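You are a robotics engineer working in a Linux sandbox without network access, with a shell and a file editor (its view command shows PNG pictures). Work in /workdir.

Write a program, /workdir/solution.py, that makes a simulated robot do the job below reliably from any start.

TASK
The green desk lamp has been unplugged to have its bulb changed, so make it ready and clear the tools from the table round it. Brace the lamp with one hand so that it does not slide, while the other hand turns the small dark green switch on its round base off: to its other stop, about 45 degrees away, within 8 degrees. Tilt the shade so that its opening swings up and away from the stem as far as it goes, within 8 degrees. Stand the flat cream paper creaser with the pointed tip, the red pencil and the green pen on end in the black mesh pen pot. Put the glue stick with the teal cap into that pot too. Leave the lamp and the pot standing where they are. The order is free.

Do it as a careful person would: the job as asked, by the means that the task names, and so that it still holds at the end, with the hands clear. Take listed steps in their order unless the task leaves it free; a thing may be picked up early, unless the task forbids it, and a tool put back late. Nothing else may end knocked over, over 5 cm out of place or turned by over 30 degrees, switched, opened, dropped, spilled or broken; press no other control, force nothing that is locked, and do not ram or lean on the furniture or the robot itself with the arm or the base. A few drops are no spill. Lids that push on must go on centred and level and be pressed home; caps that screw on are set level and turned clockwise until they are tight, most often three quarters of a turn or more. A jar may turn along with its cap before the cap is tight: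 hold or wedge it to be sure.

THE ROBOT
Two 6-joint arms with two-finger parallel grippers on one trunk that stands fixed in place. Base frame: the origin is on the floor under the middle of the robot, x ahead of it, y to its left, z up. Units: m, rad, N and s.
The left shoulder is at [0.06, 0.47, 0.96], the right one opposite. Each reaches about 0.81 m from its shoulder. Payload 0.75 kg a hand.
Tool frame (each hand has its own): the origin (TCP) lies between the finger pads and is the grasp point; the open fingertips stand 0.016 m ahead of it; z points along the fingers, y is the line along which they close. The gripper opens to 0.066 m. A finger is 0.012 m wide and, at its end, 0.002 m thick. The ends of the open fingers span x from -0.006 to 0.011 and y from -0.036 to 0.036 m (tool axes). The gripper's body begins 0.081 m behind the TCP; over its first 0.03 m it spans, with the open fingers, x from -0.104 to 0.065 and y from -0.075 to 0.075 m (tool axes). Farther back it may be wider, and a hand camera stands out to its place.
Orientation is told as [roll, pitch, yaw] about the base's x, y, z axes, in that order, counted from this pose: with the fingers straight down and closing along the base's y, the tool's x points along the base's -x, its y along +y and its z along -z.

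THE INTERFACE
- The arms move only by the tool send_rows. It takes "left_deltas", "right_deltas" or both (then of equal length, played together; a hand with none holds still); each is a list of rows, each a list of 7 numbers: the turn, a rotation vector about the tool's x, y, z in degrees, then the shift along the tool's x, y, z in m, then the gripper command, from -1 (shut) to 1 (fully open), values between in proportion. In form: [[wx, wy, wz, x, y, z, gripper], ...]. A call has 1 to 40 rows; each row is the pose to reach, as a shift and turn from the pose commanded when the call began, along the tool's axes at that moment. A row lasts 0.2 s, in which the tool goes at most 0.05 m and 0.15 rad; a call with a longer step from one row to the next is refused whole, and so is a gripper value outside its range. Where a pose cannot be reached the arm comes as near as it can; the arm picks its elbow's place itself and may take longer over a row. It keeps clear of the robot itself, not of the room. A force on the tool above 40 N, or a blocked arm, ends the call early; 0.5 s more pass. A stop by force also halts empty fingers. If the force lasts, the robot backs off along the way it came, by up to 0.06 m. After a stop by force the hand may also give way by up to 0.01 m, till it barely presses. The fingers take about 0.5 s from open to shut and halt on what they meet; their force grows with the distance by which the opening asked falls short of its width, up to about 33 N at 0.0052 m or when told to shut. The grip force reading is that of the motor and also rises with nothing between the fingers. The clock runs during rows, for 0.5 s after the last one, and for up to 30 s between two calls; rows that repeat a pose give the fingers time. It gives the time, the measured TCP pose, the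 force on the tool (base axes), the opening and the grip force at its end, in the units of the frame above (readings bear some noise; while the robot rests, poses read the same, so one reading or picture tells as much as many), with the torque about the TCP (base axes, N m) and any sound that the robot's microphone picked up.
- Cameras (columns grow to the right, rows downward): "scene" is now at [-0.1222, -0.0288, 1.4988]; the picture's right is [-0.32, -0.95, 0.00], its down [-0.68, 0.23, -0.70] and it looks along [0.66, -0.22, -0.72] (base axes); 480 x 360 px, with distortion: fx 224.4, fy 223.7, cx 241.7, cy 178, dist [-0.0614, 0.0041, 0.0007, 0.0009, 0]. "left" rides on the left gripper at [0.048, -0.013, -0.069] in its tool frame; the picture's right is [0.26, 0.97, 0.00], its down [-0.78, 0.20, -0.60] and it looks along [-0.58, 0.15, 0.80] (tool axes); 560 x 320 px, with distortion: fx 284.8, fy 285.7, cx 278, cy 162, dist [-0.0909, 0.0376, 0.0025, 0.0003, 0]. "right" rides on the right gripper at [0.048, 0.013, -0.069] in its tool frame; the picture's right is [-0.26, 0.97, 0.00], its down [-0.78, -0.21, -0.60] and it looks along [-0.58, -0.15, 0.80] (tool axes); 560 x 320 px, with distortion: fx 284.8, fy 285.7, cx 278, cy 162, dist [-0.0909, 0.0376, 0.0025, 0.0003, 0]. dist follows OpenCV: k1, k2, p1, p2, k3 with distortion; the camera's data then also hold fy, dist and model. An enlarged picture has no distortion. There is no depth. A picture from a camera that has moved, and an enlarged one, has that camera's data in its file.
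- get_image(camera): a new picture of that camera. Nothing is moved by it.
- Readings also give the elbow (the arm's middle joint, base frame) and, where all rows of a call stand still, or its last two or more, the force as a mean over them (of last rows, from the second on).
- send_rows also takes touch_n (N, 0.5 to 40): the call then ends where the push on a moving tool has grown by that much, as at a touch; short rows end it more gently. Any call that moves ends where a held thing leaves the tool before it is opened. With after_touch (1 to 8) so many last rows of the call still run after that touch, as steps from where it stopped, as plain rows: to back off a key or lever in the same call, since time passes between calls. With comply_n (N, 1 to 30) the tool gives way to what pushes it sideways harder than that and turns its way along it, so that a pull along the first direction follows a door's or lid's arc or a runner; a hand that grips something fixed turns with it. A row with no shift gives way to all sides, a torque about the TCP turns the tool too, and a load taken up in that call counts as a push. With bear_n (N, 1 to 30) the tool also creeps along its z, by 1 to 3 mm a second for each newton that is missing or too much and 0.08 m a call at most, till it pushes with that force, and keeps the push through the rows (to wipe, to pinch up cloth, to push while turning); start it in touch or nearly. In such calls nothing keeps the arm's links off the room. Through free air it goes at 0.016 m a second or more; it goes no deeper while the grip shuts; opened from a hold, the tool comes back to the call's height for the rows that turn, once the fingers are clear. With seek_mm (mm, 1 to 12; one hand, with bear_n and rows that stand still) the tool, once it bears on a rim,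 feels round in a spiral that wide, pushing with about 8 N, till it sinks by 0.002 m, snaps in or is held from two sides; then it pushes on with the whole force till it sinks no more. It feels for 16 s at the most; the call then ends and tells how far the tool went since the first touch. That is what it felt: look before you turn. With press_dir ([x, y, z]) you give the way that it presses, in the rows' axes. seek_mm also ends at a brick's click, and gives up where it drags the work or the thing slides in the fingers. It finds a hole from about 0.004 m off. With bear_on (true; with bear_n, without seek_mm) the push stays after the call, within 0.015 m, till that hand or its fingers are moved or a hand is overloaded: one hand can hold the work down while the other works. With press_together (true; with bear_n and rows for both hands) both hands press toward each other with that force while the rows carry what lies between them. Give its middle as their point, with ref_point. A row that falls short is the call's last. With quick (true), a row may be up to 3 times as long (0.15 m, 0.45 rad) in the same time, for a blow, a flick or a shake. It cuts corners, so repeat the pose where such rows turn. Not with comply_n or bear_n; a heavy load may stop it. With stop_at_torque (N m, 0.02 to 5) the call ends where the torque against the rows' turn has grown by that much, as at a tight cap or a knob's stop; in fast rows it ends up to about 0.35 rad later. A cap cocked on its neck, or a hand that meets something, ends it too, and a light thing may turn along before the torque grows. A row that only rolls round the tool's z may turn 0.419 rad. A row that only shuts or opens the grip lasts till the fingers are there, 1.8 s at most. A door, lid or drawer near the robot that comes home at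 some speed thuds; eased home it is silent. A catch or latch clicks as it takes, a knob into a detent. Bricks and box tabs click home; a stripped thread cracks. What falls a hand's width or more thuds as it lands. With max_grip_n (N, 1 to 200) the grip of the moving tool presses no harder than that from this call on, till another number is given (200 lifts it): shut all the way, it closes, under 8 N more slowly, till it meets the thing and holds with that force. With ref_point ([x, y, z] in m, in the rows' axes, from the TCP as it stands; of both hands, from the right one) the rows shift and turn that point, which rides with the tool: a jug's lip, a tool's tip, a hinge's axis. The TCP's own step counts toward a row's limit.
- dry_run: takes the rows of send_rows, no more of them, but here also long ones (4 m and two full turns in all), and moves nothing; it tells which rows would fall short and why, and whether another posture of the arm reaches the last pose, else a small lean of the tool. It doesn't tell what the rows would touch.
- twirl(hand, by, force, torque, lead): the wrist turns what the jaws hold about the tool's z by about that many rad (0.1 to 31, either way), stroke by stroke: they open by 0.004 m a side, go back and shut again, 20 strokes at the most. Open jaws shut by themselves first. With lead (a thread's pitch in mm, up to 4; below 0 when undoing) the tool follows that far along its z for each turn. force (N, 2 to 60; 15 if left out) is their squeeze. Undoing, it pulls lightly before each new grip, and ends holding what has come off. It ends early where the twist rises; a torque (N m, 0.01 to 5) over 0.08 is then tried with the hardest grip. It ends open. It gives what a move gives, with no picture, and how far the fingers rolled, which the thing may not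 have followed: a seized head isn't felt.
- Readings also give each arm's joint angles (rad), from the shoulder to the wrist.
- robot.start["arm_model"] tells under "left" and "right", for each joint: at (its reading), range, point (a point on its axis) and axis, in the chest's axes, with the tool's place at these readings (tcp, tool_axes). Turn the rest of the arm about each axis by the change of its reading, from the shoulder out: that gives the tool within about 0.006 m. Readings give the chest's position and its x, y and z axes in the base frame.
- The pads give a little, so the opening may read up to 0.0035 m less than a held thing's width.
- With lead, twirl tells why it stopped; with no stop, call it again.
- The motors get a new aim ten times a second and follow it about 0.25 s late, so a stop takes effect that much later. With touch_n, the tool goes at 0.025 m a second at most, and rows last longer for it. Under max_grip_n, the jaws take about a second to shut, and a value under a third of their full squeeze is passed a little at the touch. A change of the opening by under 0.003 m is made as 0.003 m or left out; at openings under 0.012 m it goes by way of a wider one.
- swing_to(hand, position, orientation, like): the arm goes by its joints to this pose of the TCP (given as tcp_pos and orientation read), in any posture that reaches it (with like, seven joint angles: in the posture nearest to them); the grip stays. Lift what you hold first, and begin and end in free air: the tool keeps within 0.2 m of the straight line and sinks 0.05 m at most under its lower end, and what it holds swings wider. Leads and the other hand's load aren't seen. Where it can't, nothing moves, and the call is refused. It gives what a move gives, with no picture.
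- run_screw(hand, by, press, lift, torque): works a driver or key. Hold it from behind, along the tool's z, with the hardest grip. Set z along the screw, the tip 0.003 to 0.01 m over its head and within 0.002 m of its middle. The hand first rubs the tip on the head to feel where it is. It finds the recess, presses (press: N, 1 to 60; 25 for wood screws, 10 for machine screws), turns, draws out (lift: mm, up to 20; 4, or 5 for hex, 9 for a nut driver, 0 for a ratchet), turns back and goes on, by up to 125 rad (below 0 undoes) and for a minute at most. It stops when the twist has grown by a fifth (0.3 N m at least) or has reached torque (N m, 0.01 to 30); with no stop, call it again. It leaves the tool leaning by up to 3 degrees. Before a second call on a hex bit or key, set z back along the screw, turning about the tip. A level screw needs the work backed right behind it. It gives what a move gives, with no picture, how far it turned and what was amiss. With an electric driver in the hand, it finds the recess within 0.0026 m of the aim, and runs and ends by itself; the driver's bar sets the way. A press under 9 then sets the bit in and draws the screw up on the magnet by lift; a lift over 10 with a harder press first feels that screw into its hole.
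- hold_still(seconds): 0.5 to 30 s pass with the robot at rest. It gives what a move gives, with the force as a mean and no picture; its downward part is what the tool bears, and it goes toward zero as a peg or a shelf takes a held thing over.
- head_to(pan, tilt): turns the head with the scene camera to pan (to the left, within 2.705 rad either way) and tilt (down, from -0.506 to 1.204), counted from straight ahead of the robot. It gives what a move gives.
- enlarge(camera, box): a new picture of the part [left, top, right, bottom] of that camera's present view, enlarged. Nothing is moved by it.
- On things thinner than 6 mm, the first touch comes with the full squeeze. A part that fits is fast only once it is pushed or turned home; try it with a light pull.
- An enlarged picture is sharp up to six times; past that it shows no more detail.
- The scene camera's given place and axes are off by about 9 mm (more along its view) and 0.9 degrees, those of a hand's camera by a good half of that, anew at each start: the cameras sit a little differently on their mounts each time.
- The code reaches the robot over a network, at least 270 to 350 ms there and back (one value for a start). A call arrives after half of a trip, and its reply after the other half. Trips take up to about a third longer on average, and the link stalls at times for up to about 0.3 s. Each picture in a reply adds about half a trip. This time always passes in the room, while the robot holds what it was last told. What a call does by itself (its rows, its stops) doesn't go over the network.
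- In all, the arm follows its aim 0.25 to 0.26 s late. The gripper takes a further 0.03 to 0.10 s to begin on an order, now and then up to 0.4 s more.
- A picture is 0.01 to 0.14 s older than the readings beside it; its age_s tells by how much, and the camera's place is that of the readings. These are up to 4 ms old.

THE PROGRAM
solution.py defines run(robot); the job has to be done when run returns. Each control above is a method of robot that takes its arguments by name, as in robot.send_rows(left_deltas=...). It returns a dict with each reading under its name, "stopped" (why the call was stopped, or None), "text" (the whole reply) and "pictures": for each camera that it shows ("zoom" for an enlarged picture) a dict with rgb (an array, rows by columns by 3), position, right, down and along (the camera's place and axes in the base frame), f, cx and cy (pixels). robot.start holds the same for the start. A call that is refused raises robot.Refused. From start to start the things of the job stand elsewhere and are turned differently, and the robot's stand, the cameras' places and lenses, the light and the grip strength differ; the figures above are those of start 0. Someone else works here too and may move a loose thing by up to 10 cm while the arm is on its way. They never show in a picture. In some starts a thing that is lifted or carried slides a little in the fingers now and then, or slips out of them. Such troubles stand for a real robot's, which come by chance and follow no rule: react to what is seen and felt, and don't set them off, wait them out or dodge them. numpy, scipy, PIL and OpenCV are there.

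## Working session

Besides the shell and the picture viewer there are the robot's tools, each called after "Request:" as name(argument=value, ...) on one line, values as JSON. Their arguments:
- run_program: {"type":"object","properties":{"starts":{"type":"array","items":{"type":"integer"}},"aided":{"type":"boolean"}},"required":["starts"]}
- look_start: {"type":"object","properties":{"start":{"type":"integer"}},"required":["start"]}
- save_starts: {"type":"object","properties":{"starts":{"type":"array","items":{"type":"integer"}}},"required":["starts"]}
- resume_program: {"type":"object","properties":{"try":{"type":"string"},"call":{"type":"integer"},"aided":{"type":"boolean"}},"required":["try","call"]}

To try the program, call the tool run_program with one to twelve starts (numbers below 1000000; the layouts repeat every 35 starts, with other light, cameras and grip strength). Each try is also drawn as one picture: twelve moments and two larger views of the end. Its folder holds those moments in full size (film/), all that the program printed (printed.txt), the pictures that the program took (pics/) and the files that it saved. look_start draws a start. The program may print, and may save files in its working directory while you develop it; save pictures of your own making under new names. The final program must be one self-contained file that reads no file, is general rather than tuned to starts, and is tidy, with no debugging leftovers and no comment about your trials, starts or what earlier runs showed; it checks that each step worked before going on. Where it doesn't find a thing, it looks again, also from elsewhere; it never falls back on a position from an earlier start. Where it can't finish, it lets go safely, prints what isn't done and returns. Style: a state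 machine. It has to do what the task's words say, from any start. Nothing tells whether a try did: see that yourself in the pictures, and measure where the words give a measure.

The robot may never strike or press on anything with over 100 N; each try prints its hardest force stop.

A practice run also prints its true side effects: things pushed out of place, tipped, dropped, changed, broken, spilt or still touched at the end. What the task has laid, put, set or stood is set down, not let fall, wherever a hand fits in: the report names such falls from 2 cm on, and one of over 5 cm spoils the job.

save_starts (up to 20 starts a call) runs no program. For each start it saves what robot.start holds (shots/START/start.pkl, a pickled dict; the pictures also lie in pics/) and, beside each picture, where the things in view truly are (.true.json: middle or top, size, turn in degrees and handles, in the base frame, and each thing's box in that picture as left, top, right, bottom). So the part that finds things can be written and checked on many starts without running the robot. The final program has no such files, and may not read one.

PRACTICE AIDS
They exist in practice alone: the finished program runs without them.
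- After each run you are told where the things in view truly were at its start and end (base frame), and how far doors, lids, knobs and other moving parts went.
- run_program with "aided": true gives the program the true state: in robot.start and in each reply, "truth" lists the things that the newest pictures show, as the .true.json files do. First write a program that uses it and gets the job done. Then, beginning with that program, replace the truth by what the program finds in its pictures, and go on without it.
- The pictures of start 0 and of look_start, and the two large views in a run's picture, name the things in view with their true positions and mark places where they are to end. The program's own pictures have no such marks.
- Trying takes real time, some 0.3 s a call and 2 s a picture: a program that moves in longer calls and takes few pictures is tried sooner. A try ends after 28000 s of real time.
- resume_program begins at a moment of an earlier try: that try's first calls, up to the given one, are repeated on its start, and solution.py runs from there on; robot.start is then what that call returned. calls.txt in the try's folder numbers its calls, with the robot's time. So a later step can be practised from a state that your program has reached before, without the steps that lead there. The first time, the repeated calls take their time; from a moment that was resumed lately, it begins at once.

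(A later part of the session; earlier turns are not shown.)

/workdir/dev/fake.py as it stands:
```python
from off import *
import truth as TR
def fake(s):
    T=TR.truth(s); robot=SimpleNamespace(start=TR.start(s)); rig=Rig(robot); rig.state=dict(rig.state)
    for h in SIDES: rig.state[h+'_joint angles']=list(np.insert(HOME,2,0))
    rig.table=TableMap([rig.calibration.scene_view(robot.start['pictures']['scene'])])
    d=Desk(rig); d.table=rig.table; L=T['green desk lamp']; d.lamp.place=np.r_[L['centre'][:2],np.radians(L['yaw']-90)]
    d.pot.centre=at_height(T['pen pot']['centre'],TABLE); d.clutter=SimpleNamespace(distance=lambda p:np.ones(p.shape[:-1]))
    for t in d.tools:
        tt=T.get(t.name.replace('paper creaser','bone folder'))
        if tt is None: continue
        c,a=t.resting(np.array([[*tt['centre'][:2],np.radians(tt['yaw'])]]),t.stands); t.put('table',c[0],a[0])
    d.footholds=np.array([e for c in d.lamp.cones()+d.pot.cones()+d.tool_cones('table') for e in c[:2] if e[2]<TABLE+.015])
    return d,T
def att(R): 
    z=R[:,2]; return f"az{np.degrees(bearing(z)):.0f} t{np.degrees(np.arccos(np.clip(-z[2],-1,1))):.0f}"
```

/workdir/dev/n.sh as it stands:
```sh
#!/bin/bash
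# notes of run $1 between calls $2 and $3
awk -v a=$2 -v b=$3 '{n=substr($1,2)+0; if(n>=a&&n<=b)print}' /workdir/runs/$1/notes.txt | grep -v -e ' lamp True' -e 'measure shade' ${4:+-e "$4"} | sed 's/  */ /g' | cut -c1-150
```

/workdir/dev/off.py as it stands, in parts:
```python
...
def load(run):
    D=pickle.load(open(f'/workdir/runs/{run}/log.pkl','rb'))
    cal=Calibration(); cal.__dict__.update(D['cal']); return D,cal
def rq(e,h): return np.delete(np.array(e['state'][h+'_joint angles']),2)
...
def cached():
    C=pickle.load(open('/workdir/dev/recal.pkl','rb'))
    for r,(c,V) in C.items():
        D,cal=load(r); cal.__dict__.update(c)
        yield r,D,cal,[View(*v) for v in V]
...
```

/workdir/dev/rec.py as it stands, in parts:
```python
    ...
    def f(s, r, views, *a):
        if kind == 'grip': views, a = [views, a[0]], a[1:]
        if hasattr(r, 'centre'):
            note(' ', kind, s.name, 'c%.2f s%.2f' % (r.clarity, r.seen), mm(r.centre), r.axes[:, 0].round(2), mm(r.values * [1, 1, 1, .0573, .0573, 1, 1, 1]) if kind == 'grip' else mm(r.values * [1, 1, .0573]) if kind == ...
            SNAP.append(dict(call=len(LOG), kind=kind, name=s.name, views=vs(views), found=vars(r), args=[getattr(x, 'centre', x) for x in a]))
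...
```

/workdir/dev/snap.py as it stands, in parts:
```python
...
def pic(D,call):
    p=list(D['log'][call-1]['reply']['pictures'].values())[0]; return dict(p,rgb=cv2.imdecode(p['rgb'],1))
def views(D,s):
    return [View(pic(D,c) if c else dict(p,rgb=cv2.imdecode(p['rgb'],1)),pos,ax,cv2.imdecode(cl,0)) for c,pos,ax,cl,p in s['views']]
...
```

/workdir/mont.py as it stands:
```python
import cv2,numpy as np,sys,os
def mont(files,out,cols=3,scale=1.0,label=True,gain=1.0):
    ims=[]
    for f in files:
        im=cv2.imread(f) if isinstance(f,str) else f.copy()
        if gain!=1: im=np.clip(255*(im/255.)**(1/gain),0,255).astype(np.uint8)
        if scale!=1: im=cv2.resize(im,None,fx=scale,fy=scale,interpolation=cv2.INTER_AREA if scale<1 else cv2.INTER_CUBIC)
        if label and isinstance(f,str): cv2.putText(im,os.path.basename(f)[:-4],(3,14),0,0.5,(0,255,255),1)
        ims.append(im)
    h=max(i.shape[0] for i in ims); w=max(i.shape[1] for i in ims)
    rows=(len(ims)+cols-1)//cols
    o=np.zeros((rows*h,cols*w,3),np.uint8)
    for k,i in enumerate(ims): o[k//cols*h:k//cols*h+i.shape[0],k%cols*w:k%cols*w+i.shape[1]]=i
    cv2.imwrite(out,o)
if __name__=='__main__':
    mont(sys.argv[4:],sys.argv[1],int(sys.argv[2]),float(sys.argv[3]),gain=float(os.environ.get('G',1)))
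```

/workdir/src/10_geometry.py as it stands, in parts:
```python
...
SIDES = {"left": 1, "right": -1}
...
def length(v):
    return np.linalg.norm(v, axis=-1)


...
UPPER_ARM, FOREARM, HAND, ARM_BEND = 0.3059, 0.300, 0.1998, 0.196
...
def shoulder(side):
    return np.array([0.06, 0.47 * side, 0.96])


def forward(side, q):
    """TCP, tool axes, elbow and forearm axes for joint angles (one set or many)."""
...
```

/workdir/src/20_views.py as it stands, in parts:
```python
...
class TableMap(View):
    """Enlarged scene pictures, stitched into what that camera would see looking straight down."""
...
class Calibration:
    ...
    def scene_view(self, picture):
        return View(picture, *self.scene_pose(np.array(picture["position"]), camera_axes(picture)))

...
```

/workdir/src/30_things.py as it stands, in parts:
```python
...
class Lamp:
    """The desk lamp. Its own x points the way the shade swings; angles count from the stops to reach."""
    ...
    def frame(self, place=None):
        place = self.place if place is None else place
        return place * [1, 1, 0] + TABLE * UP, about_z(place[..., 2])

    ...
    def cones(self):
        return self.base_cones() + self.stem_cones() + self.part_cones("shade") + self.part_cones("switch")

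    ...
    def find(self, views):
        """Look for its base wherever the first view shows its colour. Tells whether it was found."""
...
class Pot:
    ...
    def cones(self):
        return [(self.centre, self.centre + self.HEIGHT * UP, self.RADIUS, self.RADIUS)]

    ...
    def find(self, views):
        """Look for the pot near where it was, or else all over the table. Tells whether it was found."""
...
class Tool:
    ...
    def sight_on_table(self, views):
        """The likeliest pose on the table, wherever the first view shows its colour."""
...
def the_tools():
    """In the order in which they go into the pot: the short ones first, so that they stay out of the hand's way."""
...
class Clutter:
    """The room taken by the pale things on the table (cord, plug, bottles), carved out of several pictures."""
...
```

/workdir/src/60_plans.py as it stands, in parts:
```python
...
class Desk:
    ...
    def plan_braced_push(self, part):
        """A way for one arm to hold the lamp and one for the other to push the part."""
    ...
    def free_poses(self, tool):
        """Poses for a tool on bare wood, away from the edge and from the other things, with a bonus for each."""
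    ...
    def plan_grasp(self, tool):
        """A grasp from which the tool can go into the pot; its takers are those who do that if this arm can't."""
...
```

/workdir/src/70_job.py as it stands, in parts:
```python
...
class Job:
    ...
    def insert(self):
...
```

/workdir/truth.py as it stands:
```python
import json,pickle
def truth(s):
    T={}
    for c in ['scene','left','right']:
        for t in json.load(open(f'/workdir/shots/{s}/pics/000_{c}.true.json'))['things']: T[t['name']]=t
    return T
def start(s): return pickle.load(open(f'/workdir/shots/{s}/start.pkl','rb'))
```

Request:
run_program(starts=[8,9,10,12,13,14,16,17,18,19,20,34], aided=true)

```text
start 8: the simulator could not run this start; take another

start 9: the simulator could not run this start; take another

start 10: the program ran to its end; ended at 799 s after 263 calls; force stops 0; side effects: none; picture: runs/014_start10/film.png
truly, at the start (base frame, m): green desk lamp middle [0.519, -0.068, 0.939], turned -147.0 degrees; lamp shade middle [0.482, -0.047, 1.063], turned to 0.1 degrees (shut -35.0, open 20.0); bone folder middle [0.485, -0.297, 0.752], turned 115.0 degrees; pen pot middle [0.433, 0.238, 0.799], turned -80.0 degrees; pencil middle [0.378, 0.149, 0.754], turned -170.0 degrees; pen middle [0.351, 0.006, 0.755], turned 103.0 degrees; glue stick middle [0.399, -0.253, 0.798], turned -19.0 degrees
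truly, at the end (base frame, m): green desk lamp middle [0.519, -0.068, 0.939], turned -147.0 degrees; lamp switch middle [0.568, -0.005, 0.782], turned to -0.0 degrees (shut 0.0, open 45.0); lamp shade middle [0.467, -0.022, 1.095], turned to -34.7 degrees (shut -35.0, open 20.0); bone folder middle [0.421, 0.211, 0.838], turned 59.0 degrees; pen pot middle [0.433, 0.238, 0.799], turned -80.0 degrees; pencil middle [0.438, 0.212, 0.834], turned -112.0 degrees; pen middle [0.426, 0.242, 0.812], turned -176.0 degrees; glue stick middle [0.437, 0.26, 0.802], turned 174.0 degrees
truly, parts that move: lamp shade turns from -35 (shut) to 20 (open) degrees: 0.1 at the start, -35 to 0.9 on the way, -34.7 at the end; lamp switch turns from 0 (shut) to 45 (open) degrees: 45 at the start, 0 to 45 on the way, -0 at the end; glue gun switch slides from 0 (shut) to 7 (open) mm: 0 at the start, 0 to 0 on the way, 0 at the end; glue gun trigger slides from 0 (shut) to 12 (open) mm: -0 at the start, -0 to -0 on the way, -0 at the end
Setback in take: the right arm was stopped: stopped in row 8 (right hand): the held thing left the tool; the commanded pose is now the measured one.
The job is done.

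start 12: the program ran to its end; ended at 742 s after 244 calls; force stops 0; side effects: none; picture: runs/014_start12/film.png
truly, at the start (base frame, m): green desk lamp middle [0.519, -0.074, 0.939], turned 21.0 degrees; lamp switch middle [0.461, -0.115, 0.79], turned to 45.0 degrees (shut 0.0, open 45.0); lamp shade middle [0.551, -0.102, 1.063], turned to 0.1 degrees (shut -35.0, open 20.0); bone folder middle [0.408, -0.268, 0.752], turned -167.0 degrees; pen pot middle [0.458, 0.282, 0.799], turned -4.0 degrees; pencil middle [0.342, 0.288, 0.754], turned 65.0 degrees; pen middle [0.308, -0.135, 0.755], turned 95.0 degrees; glue stick middle [0.374, -0.114, 0.798], turned 35.0 degrees
truly, at the end (base frame, m): green desk lamp middle [0.519, -0.074, 0.939], turned 22.0 degrees; lamp switch middle [0.459, -0.126, 0.782], turned to -0.0 degrees (shut 0.0, open 45.0); lamp shade middle [0.561, -0.129, 1.095], turned to -34.7 degrees (shut -35.0, open 20.0); bone folder middle [0.472, 0.284, 0.829], turned 145.0 degrees; pen pot middle [0.458, 0.282, 0.799], turned -4.0 degrees; pencil middle [0.484, 0.291, 0.831], turned 139.0 degrees; pen middle [0.459, 0.272, 0.813], turned -135.0 degrees; glue stick middle [0.44, 0.279, 0.803], turned -4.0 degrees
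truly, parts that move: lamp switch turns from 0 (shut) to 45 (open) degrees: 45 at the start, 0 to 45 on the way, -0 at the end; lamp shade turns from -35 (shut) to 20 (open) degrees: 0.1 at the start, -35 to 0.7 on the way, -34.7 at the end; glue gun switch slides from 0 (shut) to 7 (open) mm: 0 at the start, 0 to 0 on the way, 0 at the end
The job is done.

start 13: the simulator could not run this start; take another

start 14: the program ran to its end; ended at 782 s after 246 calls; force stops 0; side effects: none; picture: runs/014_start14/film.png
truly, at the start (base frame, m): green desk lamp middle [0.464, -0.076, 0.939], turned 6.0 degrees; lamp switch middle [0.397, -0.101, 0.79], turned to 45.0 degrees (shut 0.0, open 45.0); lamp shade middle [0.488, -0.112, 1.063], turned to 0.1 degrees (shut -35.0, open 20.0); bone folder middle [0.49, -0.281, 0.752], turned 103.0 degrees; pen pot middle [0.286, 0.188, 0.799], turned -155.0 degrees; pencil middle [0.294, 0.338, 0.754], turned -46.0 degrees; pen middle [0.295, -0.031, 0.755], turned -64.0 degrees; glue stick middle [0.325, -0.273, 0.798], turned -144.0 degrees
truly, at the end (base frame, m): green desk lamp middle [0.466, -0.077, 0.939], turned 8.0 degrees; lamp switch middle [0.395, -0.113, 0.782], turned to -0.0 degrees (shut 0.0, open 45.0); lamp shade middle [0.494, -0.141, 1.095], turned to -34.7 degrees (shut -35.0, open 20.0); bone folder middle [0.271, 0.194, 0.829], turned 35.0 degrees; pen pot middle [0.286, 0.188, 0.799], turned -155.0 degrees; pencil middle [0.296, 0.166, 0.829], turned 60.0 degrees; pen middle [0.294, 0.178, 0.814], turned 61.0 degrees; glue stick middle [0.274, 0.178, 0.802], turned 123.0 degrees
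truly, parts that move: lamp switch turns from 0 (shut) to 45 (open) degrees: 45 at the start, -0 to 45 on the way, -0 at the end; lamp shade turns from -35 (shut) to 20 (open) degrees: 0.1 at the start, -35 to 0.9 on the way, -34.7 at the end; glue gun switch slides from 0 (shut) to 7 (open) mm: 0 at the start, 0 to 0 on the way, 0 at the end; glue gun trigger slides from 0 (shut) to 12 (open) mm: -0 at the start, -0 to -0 on the way, -0 at the end
The job is done.

start 16: the program ran to its end; ended at 911 s after 283 calls; force stops 2, the hardest at 40 N; side effects: none; picture: runs/014_start16/film.png
truly, at the start (base frame, m): green desk lamp middle [0.455, 0.092, 0.939], turned -171.0 degrees; lamp switch middle [0.52, 0.121, 0.79], turned to 45.0 degrees (shut 0.0, open 45.0); lamp shade middle [0.429, 0.126, 1.063], turned to 0.1 degrees (shut -35.0, open 20.0); bone folder middle [0.509, -0.215, 0.752], turned 170.0 degrees; pen pot middle [0.501, 0.351, 0.799], turned 5.0 degrees; pencil middle [0.314, 0.272, 0.754], turned 87.0 degrees; pen middle [0.312, 0.068, 0.755], turned -68.0 degrees; glue stick middle [0.389, -0.114, 0.798], turned 57.0 degrees
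truly, at the end (base frame, m): green desk lamp middle [0.456, 0.093, 0.939], turned -171.0 degrees; lamp switch middle [0.525, 0.13, 0.782], turned to -0.0 degrees (shut 0.0, open 45.0); lamp shade middle [0.426, 0.156, 1.095], turned to -34.6 degrees (shut -35.0, open 20.0); bone folder middle [0.515, 0.341, 0.83], turned 92.0 degrees; pen pot middle [0.501, 0.349, 0.799], turned 4.0 degrees; pencil middle [0.481, 0.346, 0.84], turned -163.0 degrees; pen middle [0.502, 0.345, 0.813], turned 125.0 degrees; glue stick middle [0.491, 0.33, 0.803], turned 75.0 degrees
truly, parts that move: lamp switch turns from 0 (shut) to 45 (open) degrees: 45 at the start, 0 to 45 on the way, -0 at the end; lamp shade turns from -35 (shut) to 20 (open) degrees: 0.1 at the start, -35 to 0.8 on the way, -34.6 at the end; glue gun switch slides from 0 (shut) to 7 (open) mm: 0 at the start, 0 to 0 on the way, 0 at the end; glue gun trigger slides from 0 (shut) to 12 (open) mm: -0 at the start, -0 to -0 on the way, -0 at the end
Setback in aim: the left arm was stopped: stopped in row 6 (left hand): the force on the tool passed its limit at 40 N (the readings are from after the stop); the commanded pose is now the measured one.
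Setback in put_down: the left arm was stopped: stopped in row 3 (left hand): the force on the tool passed its limit at 40 N (the readings are from after the stop); the commanded pose is now the measured one.
The job is done.

start 17: the program ran to its end; ended at 805 s after 257 calls; force stops 0; side effects: none; picture: runs/014_start17/film.png
truly, at the start (base frame, m): green desk lamp middle [0.474, -0.016, 0.939], turned 156.0 degrees; lamp shade middle [0.471, 0.027, 1.063], turned to 0.1 degrees (shut -35.0, open 20.0); bone folder middle [0.375, -0.22, 0.752], turned -57.0 degrees; pen pot middle [0.371, 0.207, 0.799], turned -74.0 degrees; pencil middle [0.311, 0.36, 0.754], turned 169.0 degrees; pen middle [0.277, 0.024, 0.755], turned 138.0 degrees; glue stick middle [0.311, -0.105, 0.798], turned 137.0 degrees
truly, at the end (base frame, m): green desk lamp middle [0.473, -0.017, 0.939], turned 155.0 degrees; lamp switch middle [0.552, -0.025, 0.782], turned to -0.0 degrees (shut 0.0, open 45.0); lamp shade middle [0.483, 0.052, 1.095], turned to -34.6 degrees (shut -35.0, open 20.0); bone folder middle [0.361, 0.213, 0.838], turned -94.0 degrees; pen pot middle [0.371, 0.207, 0.799], turned -74.0 degrees; pencil middle [0.377, 0.189, 0.827], turned 71.0 degrees; pen middle [0.373, 0.201, 0.813], turned 71.0 degrees; glue stick middle [0.353, 0.197, 0.802], turned 54.0 degrees
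truly, parts that move: lamp shade turns from -35 (shut) to 20 (open) degrees: 0.1 at the start, -35 to 0.7 on the way, -34.6 at the end; lamp switch turns from 0 (shut) to 45 (open) degrees: 45 at the start, 0 to 45 on the way, -0 at the end; glue gun trigger slides from 0 (shut) to 12 (open) mm: -0 at the start, -0 to -0 on the way, -0 at the end; glue gun switch slides from 0 (shut) to 7 (open) mm: 0 at the start, 0 to 0 on the way, 0 at the end
Setback in take: the left arm was stopped: stopped in row 6 (left hand): the held thing left the tool; the commanded pose is now the measured one.
Setback in reach: there is no way to get the paper creaser into the pot.
Setback in reach: there is no way to get the paper creaser into the pot.
Setback in reach: there is no way to get the paper creaser into the pot.
The job is done.

start 18: the program ran to its end; ended at 804 s after 254 calls; force stops 0; side effects: none; picture: runs/014_start18/film.png
truly, at the start (base frame, m): green desk lamp middle [0.48, 0.02, 0.939], turned -90.0 degrees; lamp shade middle [0.442, 0.0, 1.063], turned to 0.1 degrees (shut -35.0, open 20.0); bone folder middle [0.398, -0.254, 0.752], turned -174.0 degrees; pen pot middle [0.414, 0.328, 0.799], turned -102.0 degrees; pencil middle [0.292, 0.265, 0.754], turned 49.0 degrees; pen middle [0.246, -0.015, 0.755], turned 93.0 degrees; glue stick middle [0.361, -0.074, 0.798], turned 87.0 degrees
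truly, at the end (base frame, m): green desk lamp middle [0.479, 0.019, 0.939], turned -91.0 degrees; lamp switch middle [0.454, 0.094, 0.782], turned to -0.0 degrees (shut 0.0, open 45.0); lamp shade middle [0.412, 0.0, 1.095], turned to -34.7 degrees (shut -35.0, open 20.0); bone folder middle [0.401, 0.34, 0.839], turned 124.0 degrees; pen pot middle [0.414, 0.328, 0.799], turned -102.0 degrees; pencil middle [0.432, 0.323, 0.826], turned 126.0 degrees; pen middle [0.425, 0.319, 0.814], turned 70.0 degrees; glue stick middle [0.403, 0.31, 0.802], turned -58.0 degrees
truly, parts that move: lamp shade turns from -35 (shut) to 20 (open) degrees: 0.1 at the start, -35 to 0.6 on the way, -34.7 at the end; lamp switch turns from 0 (shut) to 45 (open) degrees: 45 at the start, 0 to 45 on the way, -0 at the end
The job is done.

start 19: the simulator could not run this start; take another

start 20: the program ran to its end; ended at 780 s after 257 calls; force stops 0; side effects: none; picture: runs/014_start20/film.png
truly, at the start (base frame, m): green desk lamp middle [0.48, -0.03, 0.939], turned -90.0 degrees; lamp shade middle [0.442, -0.05, 1.063], turned to 0.1 degrees (shut -35.0, open 20.0); bone folder middle [0.426, -0.189, 0.752], turned -30.0 degrees; pen pot middle [0.456, 0.145, 0.799], turned 48.0 degrees; pencil middle [0.344, 0.2, 0.754], turned 76.0 degrees; pen middle [0.258, -0.037, 0.755], turned -109.0 degrees; glue stick middle [0.334, -0.005, 0.798], turned 74.0 degrees
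truly, at the end (base frame, m): green desk lamp middle [0.481, -0.03, 0.939], turned -91.0 degrees; lamp switch middle [0.456, 0.045, 0.782], turned to -0.0 degrees (shut 0.0, open 45.0); lamp shade middle [0.414, -0.048, 1.094], turned to -33.9 degrees (shut -35.0, open 20.0); bone folder middle [0.457, 0.118, 0.838], turned 160.0 degrees; pen pot middle [0.456, 0.145, 0.799], turned 48.0 degrees; pencil middle [0.435, 0.144, 0.828], turned -140.0 degrees; pen middle [0.456, 0.138, 0.812], turned 131.0 degrees; glue stick middle [0.475, 0.143, 0.803], turned 140.0 degrees
truly, parts that move: lamp shade turns from -35 (shut) to 20 (open) degrees: 0.1 at the start, -35 to 0.7 on the way, -33.9 at the end; lamp switch turns from 0 (shut) to 45 (open) degrees: 45 at the start, 0 to 45 on the way, -0 at the end
Setback in reach: the paper creaser is not where it was.
Setback in reach: there is no way to get the paper creaser into the pot.
Setback in reach: there is no way to get the paper creaser into the pot.
Setback in reach: there is no way to get the paper creaser into the pot.
Setback in reach: there is no way to get the paper creaser into the pot.
Setback in reach: there is no way to get the paper creaser into the pot.
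Not done: the paper creaser is not in the pot.

start 34: the simulator could not run this start; take another
```

```bash
cd /workdir; ls runs | grep 014; ls -la runs/014_start8 runs/014_start9 2>&1 | head; free -g; grep -n -e '==' -e '!!' runs/014_start20/notes.txt | sed -n '22,60p' | cut -c1-120
```

```text
014_start10
014_start12
014_start13
014_start14
014_start16
014_start17
014_start18
014_start19
014_start20
014_start34
014_start8
014_start9
runs/014_start8:
total 132
drwxr-xr-x  4 agent agent   4096 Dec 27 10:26 .
drwxr-xr-x 44 agent agent   4096 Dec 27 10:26 ..
drwxr-xr-x  2 agent agent  12288 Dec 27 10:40 .link
drwxr-xr-x  2 agent agent   4096 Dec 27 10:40 pics
-rw-r--r--  1 agent agent     55 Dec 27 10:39 printed.txt
-rw-r--r--  1 agent agent 104630 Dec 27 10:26 solution.py

runs/014_start9:
               total        used        free      shared  buff/cache   available
Mem:               3           0           3           0           0           3
Swap:              0           0           0
177:#144 == aim pen t412 cpu78
183:#148 == insert pen t428 cpu81
189:#152 == release pen t438 cpu82
193:#155 == check_pot pen t449 cpu82
207:#163 == choose pen t464 cpu88
208:#163 == reach paper creaser t464 cpu88
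214:#167 !! the paper creaser is not where it was
215:#167 == recover paper creaser t482 cpu92
216:#168 == review paper creaser t486 cpu92
223:#172 == choose paper creaser t491 cpu94
224:#172 == reach paper creaser t491 cpu94
230:#177 == take paper creaser t513 cpu98
240:#186 == aim paper creaser t531 cpu100
246:#190 == insert paper creaser t550 cpu104
254:#196 == release paper creaser t563 cpu106
258:#199 == check_pot paper creaser t573 cpu106
273:#207 == choose paper creaser t585 cpu113
274:#207 == reach pencil t585 cpu113
280:#211 == take pencil t604 cpu118
288:#218 == aim pencil t619 cpu119
294:#222 == insert pencil t634 cpu122
300:#226 == release pencil t644 cpu124
304:#229 == check_pot pencil t654 cpu124
320:#237 == choose pencil t673 cpu152
321:#237 == reach paper creaser t673 cpu152
322:#237 !! there is no way to get the paper creaser into the pot
323:#237 == recover paper creaser t673 cpu156
324:#238 == review paper creaser t706 cpu156
329:#241 == choose paper creaser t706 cpu158
330:#241 == reach paper creaser t706 cpu158
331:#241 !! there is no way to get the paper creaser into the pot
332:#241 == recover paper creaser t706 cpu162
333:#242 == review paper creaser t723 cpu162
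338:#245 == choose paper creaser t723 cpu164
339:#245 == reach paper creaser t723 cpu164
340:#245 !! there is no way to get the paper creaser into the pot
341:#245 == recover paper creaser t723 cpu167
342:#246 == review paper creaser t739 cpu167
347:#249 == choose paper creaser t739 cpu170
```

```bash
cd /workdir; for s in 8 9 13 19 34; do echo "$s: $(cat runs/014_start$s/printed.txt 2>&1) $(ls runs/014_start$s/pics 2>/dev/null| wc -l) $(stat -c %y runs/014_start$s)"; done; dmesg 2>/dev/null | tail -5; cat /sys/fs/cgroup/memory.events /sys/fs/cgroup/memory.peak /sys/fs/cgroup/memory.max 2>/dev/null; df -h /workdir | tail -1; du -sh runs; dev/n.sh 014_start20 163 237 | cut -c1-170
```

```text
8: Setback in take: the fingers missed the paper creaser. 176 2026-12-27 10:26:17.070759284 +0000
9: Setback in take: the right arm was stopped: stopped in row 6 (right hand): the held thing left the tool; the commanded pose is now the measured one. 168 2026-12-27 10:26:13.322759453 +0000
13: Setback in take: the right arm was stopped: stopped in row 9 (right hand): the held thing left the tool; the commanded pose is now the measured one.
Setback in take: the left arm was stopped: stopped in row 9 (left hand): the held thing left the tool; the commanded pose is now the measured one. 178 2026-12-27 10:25:51.442760435 +0000
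19:  170 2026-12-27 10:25:51.178760447 +0000
34: Setback in push: the left arm was stopped: stopped in row 9 (left hand): the force on the tool passed its limit at 40 N (the readings are from after the stop); the commanded pose is now the measured one.
Setback in review: the left arm was stopped: stopped in row 7 (left hand): the force on the tool passed its limit at 40 N (the readings are from after the stop); the commanded pose is now the measured one.
Setback in review: the left arm was stopped: stopped in row 3 (left hand): the force on the tool passed its limit at 40 N (the readings are from after the stop); the commanded pose is now the measured one.
Setback in review: the left arm was stopped: stopped in row 3 (left hand): the force on the tool passed its limit at 40 N (the readings are from after the stop); the commanded pose is now the measured one.
Setback in put_down: the right arm was stopped: stopped in row 9 (right hand): the held thing left the tool; the commanded pose is now the measured one.
Setback in take: the right arm was stopped: stopped in row 8 (right hand): the held thing left the tool; the commanded pose is now the measured one. 170 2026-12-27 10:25:19.474761871 +0000
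/dev/vda        252G  3.7G   78G   5% /
2.0G	runs
#163 table glue stick c0.52 s2.00 [469,146,798] [0. 0. 1.] T[474,143,802] y140 t0
#163 inpot glue stick c0.54 s2.00 [470,145,802] [-0. -0.01 1. ] T[474,143,802] y140 t0
#163 table pen c0.31 s2.00 [492,155,755] [-0.96 0.28 0. ] T[456,139,812] y127 t87
#163 inpot pen c0.64 s2.00 [450,141,812] [-0.36 0.45 -0.82] T[456,139,812] y127 t87
#163 table paper creaser c0.88 s1.00 [426,-188,752] [ 0.87 -0.5 0. ] T[426,-189,752] y-30 t0
#163 table pencil c0.99 s1.00 [340,202,754] [0.22 0.97 0. ] T[344,200,754] y76 t0
#163 == choose pen t464 cpu88
#163 == reach paper creaser t464 cpu88
#163 grasp r az32 t0 3.69 [-41,0,14]
#164 r open 0.04 0.04
#165 r [391,-165,822] miss [1,2,1] F4 n2
#166 look -1 True [0,1,4]
#167 near paper creaser c0.41 s1.87 [429,-166,752] [ 0.84 -0.54 0. ] [3,22,-3] T[361,-122,752] y-30 t0
#167 !! the paper creaser is not where it was
#167 == recover paper creaser t482 cpu92
#168 == review paper creaser t486 cpu92
#169 r [300,-471,1158] miss [-1,-1,0] F6 n2
#171 pot True [452,147,750] [0.182 1. ] T[456,145,799] y48 t0
#172 table paper creaser c0.96 s1.00 [360,-122,752] [ 0.87 -0.5 0. ] T[361,-122,752] y-30 t0
#172 table pencil c0.99 s1.00 [340,202,754] [0.22 0.97 0. ] T[344,200,754] y76 t0
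#172 == choose paper creaser t491 cpu94
#172 == reach paper creaser t491 cpu94
#172 grasp l az-30 t30 4.00 [-46,0,45]
#173 l open 0.04 0.04
#175 l [282,-77,816] miss [0,1,0] F6 n3
#176 look 1 True [1,0,0]
#177 near paper creaser c0.89 s2.39 [360,-122,752] [ 0.86 -0.5 0. ] [0,1,0] T[361,-122,752] y-30 t0
#177 == take paper creaser t513 cpu98
#178 l [303,-90,779] miss [1,-2,2] F12 n9
#179 l [302,-87,776] miss [0,1,-1] F2 n2
#180 l [302,-89,776] miss [0,-1,-1] F13 n2
#181 l [302,-87,774] miss [0,1,-3] F16 n2
#182 l [305,-91,769] miss [-1,-1,3] F8 n9
#183 l open 0.00 0.02
#184 l [306,-91,829] miss [0,1,-1] F10 n9
#185 look 1 True [-1,0,0]
#186 grip paper creaser c0.77 s1.29 [359,-121,813] [ 0.86 -0.51 0.01] [-1,0,-1,-1,0,1,-1,0] T[362,-122,812] y-30 t0
#186 == aim paper creaser t531 cpu100
#186 insert l az-120 t60 1.84 [-13,-22,9] [0. 0. 1.]
#188 l [448,140,1026] miss [1,1,-1] F3 n6
#189 look 1 True [0,0,0]
#190 grip paper creaser c0.36 s1.76 [439,125,964] [-0. -0. -1.] [-1,1,-2,0,0,-2,0,-2] T[444,124,963] y129 t90
#190 pot True [452,147,750] [0.194 1. ] T[456,145,799] y48 t0
#190 == insert paper creaser t550 cpu104
#191 l [446,138,1017] miss [-2,-1,1] F9 n9
#192 l [446,138,1017] miss [-1,0,1] F6 n2
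#193 l [446,139,1017] miss [-1,0,0] F8 n2
#194 l [448,138,906] miss [1,-1,-1] F2 n9
#195 look 1 True [0,0,-1]
#196 grip paper creaser c0.33 s1.82 [439,124,844] [ 0. 0. -1.] [-1,0,-1,0,0,0,1,0] T[443,123,842] y170 t90
#196 pot True [452,147,750] [0.205 0.95 ] T[456,145,799] y48 t0
#196 == release paper creaser t563 cpu106
#197 l open 0.04 0.04
#198 l [457,155,939] miss [0,0,-1] F4 n9
#199 l [457,156,977] miss [-1,0,-1] F3 n9
#199 == check_pot paper creaser t573 cpu106
#200 l [444,224,1000] miss [-1,1,0] F4 n2
#201 l open 0.07 0.07
#202 look 1 True [0,0,0]
#203 l [300,472,1157] miss [0,2,-1] F8 n2
#205 pot True [452,146,750] [0.192 1. ] T[456,145,799] y48 t0
#207 table glue stick c0.52 s2.00 [470,144,798] [0. 0. 1.] T[475,143,803] y140 t0
#207 inpot glue stick c0.53 s2.00 [470,145,802] [-0. 0. 1.] T[475,143,803] y140 t0
#207 table pen c0.33 s2.00 [490,157,755] [-0.98 0.19 0. ] T[456,139,812] y131 t85
#207 inpot pen c0.47 s2.00 [451,141,815] [-0.33 0.39 -0.86] T[456,139,812] y131 t85
#207 table paper creaser c0.52 s0.95 [735,-282,752] [-0.02 -1. 0. ] T[457,118,838] y160 t91
#207 inpot paper creaser c0.36 s2.00 [452,121,838] [-0.16 0.05 -0.99] T[457,118,838] y160 t91
#207 table pencil c0.99 s1.00 [340,203,754] [0.23 0.97 0. ] T[344,200,754] y76 t0
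#207 == choose paper creaser t585 cpu113
#207 == reach pencil t585 cpu113
#207 grasp l az136 t0 4.33 [62,0,12]
#208 l open 0.03 0.03
#209 l [354,262,821] miss [1,-1,0] F2 n2
#210 look 1 True [0,0,0]
#211 near pencil c0.99 s1.65 [340,203,754] [0.23 0.97 0. ] [0,0,0] T[344,200,754] y76 t0
#211 == take pencil t604 cpu118
#212 l [355,262,777] miss [1,-1,1] F5 n9
#213 l [353,263,777] miss [0,0,1] F4 n2
#214 l [355,262,767] miss [1,-1,3] F10 n9
#215 l open 0.00 0.01
#216 l [353,263,826] miss [-1,1,-1] F4 n9
#217 look 1 True [0,-1,0]
#218 grip pencil c0.94 s1.18 [338,204,814] [0.24 0.97 0. ] [1,0,1,0,0,0,-2,0] T[343,200,813] y76 t2
#218 == aim pencil t619 cpu119
#218 insert l az-120 t82 2.23 [0,25,9] [-0.138 -0.08 0.987]
#220 l [421,161,1025] miss [0,0,0] F2 n3
#221 look 1 False [0,0,0]
#222 grip pencil c0.84 s1.15 [424,155,965] [-0.13 -0.08 0.99] [2,1,0,0,1,-2,-1,-3] T[429,154,961] y-154 t83
#222 pot True [452,146,750] [0.19 1. ] T[456,145,799] y48 t0
#222 == insert pencil t634 cpu122
#223 l [421,161,1014] miss [-1,0,-1] F11 n9
#224 l [437,170,905] miss [-1,-1,-1] F4 n9
#225 look 1 False [0,0,0]
#226 grip pencil c0.70 s1.21 [439,163,838] [-0.12 -0.07 0.99] [-4,1,0,-1,1,-2,1,-1] T[444,163,840] y-153 t83
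#226 pot True [452,146,750] [0.202 0.96 ] T[456,145,799] y48 t0
#226 == release pencil t644 cpu124
#227 l open 0.02 0.02
#228 l [451,193,935] miss [1,0,0] F12 n9
#229 l [452,193,974] miss [1,0,-1] F5 n9
#229 == check_pot pencil t654 cpu124
#230 l [446,223,1000] miss [1,0,0] F3 n2
#231 l open 0.07 0.07
#232 look 1 True [0,1,0]
#233 l [299,470,1158] miss [-2,0,1] F8 n2
#235 pot True [452,147,750] [0.195 1. ] T[456,145,799] y48 t0
#237 table glue stick c0.48 s2.00 [470,143,798] [0. 0. 1.] T[475,143,803] y140 t0
#237 inpot glue stick c0.52 s2.00 [470,145,802] [-0.01 0.01 1. ] T[475,143,803] y140 t0
#237 table pen c0.23 s2.00 [492,157,755] [-0.98 0.18 0. ] T[456,138,812] y131 t84
#237 inpot pen c0.40 s2.00 [456,133,825] [ 0.07 -0.03 1. ] T[456,138,812] y131 t84
#237 table paper creaser c0.53 s0.92 [735,-282,752] [-0.02 -1. 0. ] T[457,118,838] y160 t91
#237 inpot paper creaser c0.32 s2.00 [459,120,839] [-0.08 0.06 -1. ] T[457,118,838] y160 t91
#237 table pencil c0.14 s2.00 [506,152,754] [-0.81 0.59 0. ] T[435,144,828] y-140 t57
#237 inpot pencil c0.69 s2.00 [431,147,826] [-0.41 -0.36 0.84] T[435,144,828] y-140 t57
#237 == choose pencil t673 cpu152
#237 == reach paper creaser t673 cpu152
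#237 !! there is no way to get the paper creaser into the pot
#237 == recover paper creaser t673 cpu156
```

```bash
cd /workdir; for r in 10 17; do n=$(grep -m1 STOPPED runs/014_start$r/notes.txt | cut -d' ' -f1 | tr -d '#'); echo "--- $r"; dev/n.sh 014_start$r $((n-11)) $((n+10)) 'table p'; done; echo; grep -n -e '==' -e '!!' runs/014_start17/notes.txt | sed -n '36,75p' | cut -d: -f2 | cut -c1-60 | paste - - 
```

```text
--- 10
#182 pot True [430,234,750] [0.317 1. ] T[433,238,799] y-80 t0
#184 table glue stick c0.55 s2.00 [432,257,798] [0. 0. 1.] T[437,260,802] y174 t0
#184 inpot glue stick c0.56 s2.00 [433,256,802] [-0. -0.01 1. ] T[437,260,802] y174 t0
#184 inpot pen c0.34 s2.00 [451,243,820] [-0.09 0.36 0.93] T[427,240,812] y159 t121
#184 == choose pen t512 cpu99
#184 == reach paper creaser t512 cpu99
#184 grasp r az-162 t0 4.66 [64,0,14]
#185 r open 0.04 0.04
#186 r [509,-357,821] miss [0,0,0] F3 n2
#187 look -1 True [2,0,0]
#188 near paper creaser c0.94 s1.84 [482,-299,752] [-0.43 0.9 0. ] [0,0,0] T[485,-297,752] y115 t0
#188 == take paper creaser t529 cpu103
#189 r [509,-356,775] miss [0,1,-1] F9 n9
#190 r [510,-356,767] miss [0,1,3] F5 n9
#191 r open 0.00 0.02
#192 STOPPED stopped in row 8 (right hand): the held thing left the tool; the commanded pose is now the measured one
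#192 !! the right arm was stopped: stopped in row 8 (right hand): the held thing left the tool; the commanded pose is now the measured one
#192 == recover paper creaser t541 cpu103
#193 == review paper creaser t543 cpu103
#194 r [297,-471,1161] miss [-3,-1,3] F6 n2
#196 pot True [430,235,750] [0.32 1. ] T[433,238,799] y-80 t0
#197 inpot paper creaser c0.21 s1.00 [406,246,837] [-0.2 -0.08 0.98] T[487,-300,752] y117 t0
#197 == choose paper creaser t548 cpu106
#197 == reach paper creaser t548 cpu106
#197 grasp r az11 t0 4.65 [64,0,14]
#198 r open 0.04 0.04
#199 r [519,-358,833] miss [5,0,12] F4 n2
#200 look -1 True [0,0,-1]
#201 near paper creaser c0.93 s1.79 [485,-301,752] [-0.45 0.89 0. ] [0,0,0] T[487,-300,752] y117 t0
#201 == take paper creaser t562 cpu110
#202 r [513,-359,778] miss [0,-1,2] F4 n9
--- 17
#128 pot True [373,210,750] [0.345 1. ] T[371,207,799] y-74 t0
#129 == choose shade t394 cpu73
#129 == reach pen t394 cpu73
#129 grasp l az118 t0 5.10 [52,0,11]
#130 l open 0.03 0.03
#132 l [317,-8,821] miss [-1,1,0] F17 n3
#133 look 1 True [0,0,0]
#134 near pen c0.92 s1.81 [280,24,755] [-0.75 0.66 0. ] [0,-1,0] T[277,24,755] y138 t0
#134 == take pen t415 cpu78
#135 l [319,-12,776] miss [1,-2,0] F4 n9
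#136 l [319,-10,775] miss [1,0,-1] F6 n2
#137 l [319,-11,766] miss [1,-1,2] F5 n9
#138 l open 0.00 0.01
#139 STOPPED stopped in row 6 (left hand): the held thing left the tool; the commanded pose is now the measured one
#139 !! the left arm was stopped: stopped in row 6 (left hand): the held thing left the tool; the commanded pose is now the measured one
#139 == recover pen t428 cpu78
#140 == review pen t430 cpu78
#142 l [298,475,1158] miss [-2,5,1] F2 n4
#144 pot True [373,210,750] [0.341 1. ] T[371,207,799] y-74 t0
#145 inpot pen c0.46 s1.00 [371,198,812] [-0.53 -0.22 0.82] T[279,24,755] y141 t18
#145 == choose pen t440 cpu81
#145 == reach pen t440 cpu81
#145 grasp l az-150 t0 5.27 [52,0,11]
#146 l open 0.03 0.03
#148 l [323,-11,834] miss [1,-4,13] F17 n3
#149 look 1 True [0,0,-1]

#193 == insert paper creaser t583 cpu107	#197 == release paper creaser t593 cpu109
#200 == check_pot paper creaser t604 cpu109	#209 == choose paper creaser t626 cpu136
#209 == reach pencil t626 cpu136	#213 == take pencil t637 cpu141
#219 == aim pencil t654 cpu143	#222 == insert pencil t673 cpu146
#227 == release pencil t691 cpu148	#230 == check_pot pencil t704 cpu148
#238 == choose pencil t720 cpu157	#238 == reach paper creaser t720 cpu157
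#238 !! there is no way to get the paper creaser into the po	#238 == recover paper creaser t720 cpu161
#239 == review paper creaser t754 cpu161	#242 == choose paper creaser t754 cpu163
#242 == reach paper creaser t754 cpu163	#242 !! there is no way to get the paper creaser into the po
#242 == recover paper creaser t754 cpu167	#243 == review paper creaser t768 cpu167
#246 == choose paper creaser t768 cpu169	#246 == reach paper creaser t768 cpu169
#246 !! there is no way to get the paper creaser into the po	#246 == recover paper creaser t768 cpu173
#247 == review paper creaser t781 cpu173	#250 == choose paper creaser t781 cpu176
#250 == search paper creaser t781 cpu176	#257 == choose paper creaser t799 cpu184
#257 == report paper creaser t799 cpu184	
```

```bash
cd /workdir; n=$(grep -m1 STOPPED runs/014_start16/notes.txt | cut -d' ' -f1 | tr -d '#'); dev/n.sh 014_start16 $((n-16)) $((n+22)) 'table p'
```

```text
#39 pot True [511,349,750] [0.328 1. ] T[501,351,799] y5 t0
#40 table glue stick c0.86 s1.00 [393,-118,798] [ 0. -0. 1.] T[389,-114,798] y57 t0
#40 == choose None t109 cpu39
#40 == reach glue stick t109 cpu39
#40 grasp l az-64 t30 2.71 [21,0,39]
#41 l open 0.05 0.05
#43 l [379,-92,891] miss [-1,1,0] F17 n4
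#44 look 1 True [2,1,-1]
#45 near glue stick c0.73 s2.42 [393,-118,798] [ 0. -0. 1.] [0,0,0] T[389,-114,798] y57 t0
#45 == take glue stick t150 cpu48
#46 l [389,-114,856] miss [-1,-1,3] F25 n9
#47 l [391,-115,853] miss [0,-1,0] F19 n2
#48 l [390,-112,850] miss [0,1,-2] F10 n2
#49 l [391,-114,851] miss [0,-1,-1] F4 n2
#50 l [392,-117,844] miss [0,0,0] F20 n9
#51 l open 0.00 0.02
#52 l [394,-116,902] miss [1,0,-3] F18 n9
#53 look 1 True [1,0,0]
#54 grip glue stick c0.76 s1.13 [394,-117,856] [ 0.03 -0.01 1. ] [-1,0,0,1,1,-1,0,-1] T[390,-114,856] y57 t0
#54 == aim glue stick t170 cpu50
#54 insert l az-61 t29 1.69 [-9,-16,9] [0.138 0.08 0.987]
#55 STOPPED stopped in row 6 (left hand): the force on the tool passed its limit at 40 N (the readings are from after the stop); the commanded pose is
#55 !! the left arm was stopped: stopped in row 6 (left hand): the force on the tool passed its limit at 40 N (the readings are from after the stop); 
#55 == recover glue stick t176 cpu51
#56 == put_down glue stick t177 cpu51
#57 STOPPED stopped in row 3 (left hand): the force on the tool passed its limit at 40 N (the readings are from after the stop); the commanded pose is
#57 !! the left arm was stopped: stopped in row 3 (left hand): the force on the tool passed its limit at 40 N (the readings are from after the stop); 
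#57 == recover glue stick t179 cpu51
#58 == put_down glue stick t181 cpu51
#59 l [368,-75,911] miss [4,-1,7] F12 n3
#60 look 1 True [-1,0,0]
#61 grip glue stick c0.64 s1.08 [367,-76,865] [ 0.03 -0.01 1. ] [0,0,0,2,1,0,-1,-1] T[363,-73,863] y62 t1
#62 l [366,-75,860] miss [2,-1,1] F14 n9
#63 l [364,-73,856] miss [0,1,-2] F4 n2
#64 l [365,-74,856] miss [0,1,-2] F12 n2
#65 l [365,-75,858] miss [0,-1,0] F19 n2
#66 l [364,-75,846] miss [-1,-1,2] F3 n9
#67 l open 0.04 0.04
#67 == review glue stick t202 cpu53
#68 l [351,-50,893] miss [0,1,0] F8 n9
#70 l [298,472,1154] miss [-2,2,-4] F3 n4
#72 pot True [511,350,750] [0.333 1. ] T[501,351,799] y5 t0
#73 table glue stick c0.88 s1.00 [364,-74,798] [ 0. -0. 1.] T[360,-72,798] y60 t0
#73 == choose glue stick t216 cpu56
#73 == reach glue stick t216 cpu56
#73 grasp l az-62 t30 3.28 [21,0,39]
#74 l open 0.05 0.05
#76 l [351,-49,891] miss [0,1,0] F3 n4
#77 look 1 True [0,1,0]
```

```bash
cd /workdir/dev; cat > /tmp/f1.py <<'EOF'
import sys; sys.path.insert(0,'/workdir/dev')
from off import *
rows=[]
for r in sorted(glob.glob('/workdir/runs/01[24]_start*/log.pkl')):
    D=pickle.load(open(r,'rb'))
    for e in D['log']:
        if e['control']=='send_rows':
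            h=list(e['kw'])[0].split('_')[0]; q=rq(e,h); s=SIDES[h]
            tcp,ax,_,_=forward(s,q); w=length(tcp-HAND*ax[:,2]-shoulder(s))
            rows.append((w,q[4],length(e['state'][h+'_ft_force']),bool(e['reply'].get('stopped') and 'force' in e['reply']['stopped']),tcp[2]))
R=np.array(rows)
for lo,hi in zip([0,.4,.5,.54,.56,.57,.58,.585,.59,.595],[.4,.5,.54,.56,.57,.58,.585,.59,.595,.7]):
    m=(R[:,0]>=lo)&(R[:,0]<hi)
    if m.any(): print(lo,hi,m.sum(),np.percentile(R[m,2],[50,90,99,100]).round(0),R[m,3].sum())
for lo,hi in zip([0,.25,.3,.4,.6],[.25,.3,.4,.6,3]):
    m=(R[:,1]>=lo)&(R[:,1]<hi)&(R[:,0]<.56)
    if m.any(): print('q4',lo,hi,m.sum(),np.percentile(R[m,2],[50,90,99,100]).round(0),R[m,3].sum())
EOF
python3 /tmp/f1.py
cat > /tmp/m1.py <<'EOF'
import sys; sys.path.insert(0,'/workdir/dev')
import resource
def rss(): return resource.getrusage(resource.RUSAGE_SELF).ru_maxrss//1024
from snap import *
print('import',rss())
D,cal=load('014_start20'); print('log',rss())
import tracemalloc
def peak(name,f):
    tracemalloc.start(); r=f(); c,p=tracemalloc.get_traced_memory(); tracemalloc.stop(); print(name,c>>20,p>>20,'rss',rss()); return r
Z=[cal.scene_view(pic(D,k+1)) for k,e in enumerate(D['log'][:20]) if e['control']=='enlarge']; print([z.rgb.shape for z in Z])
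T=peak('map',lambda:TableMap(Z[:8]))
peak('colours',lambda:T.colours)
L=Lamp(); peak('lamp',lambda:L.find([T])); P=Pot(); peak('pot',lambda:P.find([T]))
for t in the_tools(): peak(t.name,lambda:t.sight_on_table([T]))
H=[views(D,s)[0] for s in D['snap'] if s['kind']=='near'][:6]
peak('clutter',lambda:Clutter([T]+H,L.cones(),L.frame()[0]))
from fake import fake
d,_=fake(21)
peak('push',lambda:d.plan_braced_push('switch')); peak('push',lambda:d.plan_braced_push('shade')); peak('grasp',lambda:d.plan_grasp(d.tools[2]))
peak('free',lambda:d.free_poses(d.tools[2]))
EOF
python3 /tmp/m1.py
```

```text
0 0.4 276 [ 5. 10. 17. 20.] 0.0
0.4 0.5 1245 [ 5. 12. 18. 25.] 0.0
0.5 0.54 494 [ 8. 16. 22. 28.] 1.0
0.54 0.56 178 [ 8. 18. 24. 25.] 0.0
0.56 0.57 36 [14. 25. 27. 27.] 0.0
0.57 0.58 59 [10. 25. 28. 28.] 0.0
0.58 0.585 43 [16. 25. 32. 32.] 1.0
0.585 0.59 14 [16. 27. 29. 29.] 1.0
0.59 0.595 11 [11. 29. 32. 32.] 0.0
0.595 0.7 1 [10. 10. 10. 10.] 0.0
q4 0.25 0.3 11 [ 7. 13. 14. 14.] 0.0
q4 0.3 0.4 28 [ 7. 16. 19. 20.] 0.0
q4 0.4 0.6 218 [ 6. 15. 22. 25.] 0.0
q4 0.6 3 1936 [ 6. 13. 21. 28.] 1.0
import 87
log 125
[(358, 480, 3), (358, 480, 3), (358, 480, 3), (358, 480, 3), (358, 480, 3), (358, 480, 3), (358, 480, 3), (358, 480, 3), (358, 480, 3), (358, 480, 3), (358, 480, 3)]
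map 25 122 rss 279
colours 24 72 rss 279
lamp 0 27 rss 279
pot 0 50 rss 279
glue stick 0 20 rss 279
pen 0 17 rss 279
paper creaser 0 22 rss 279
pencil 0 17 rss 279
clutter 36 175 rss 395
push 1 49 rss 395
push 1 53 rss 395
grasp 0 42 rss 395
free 0 42 rss 395
```

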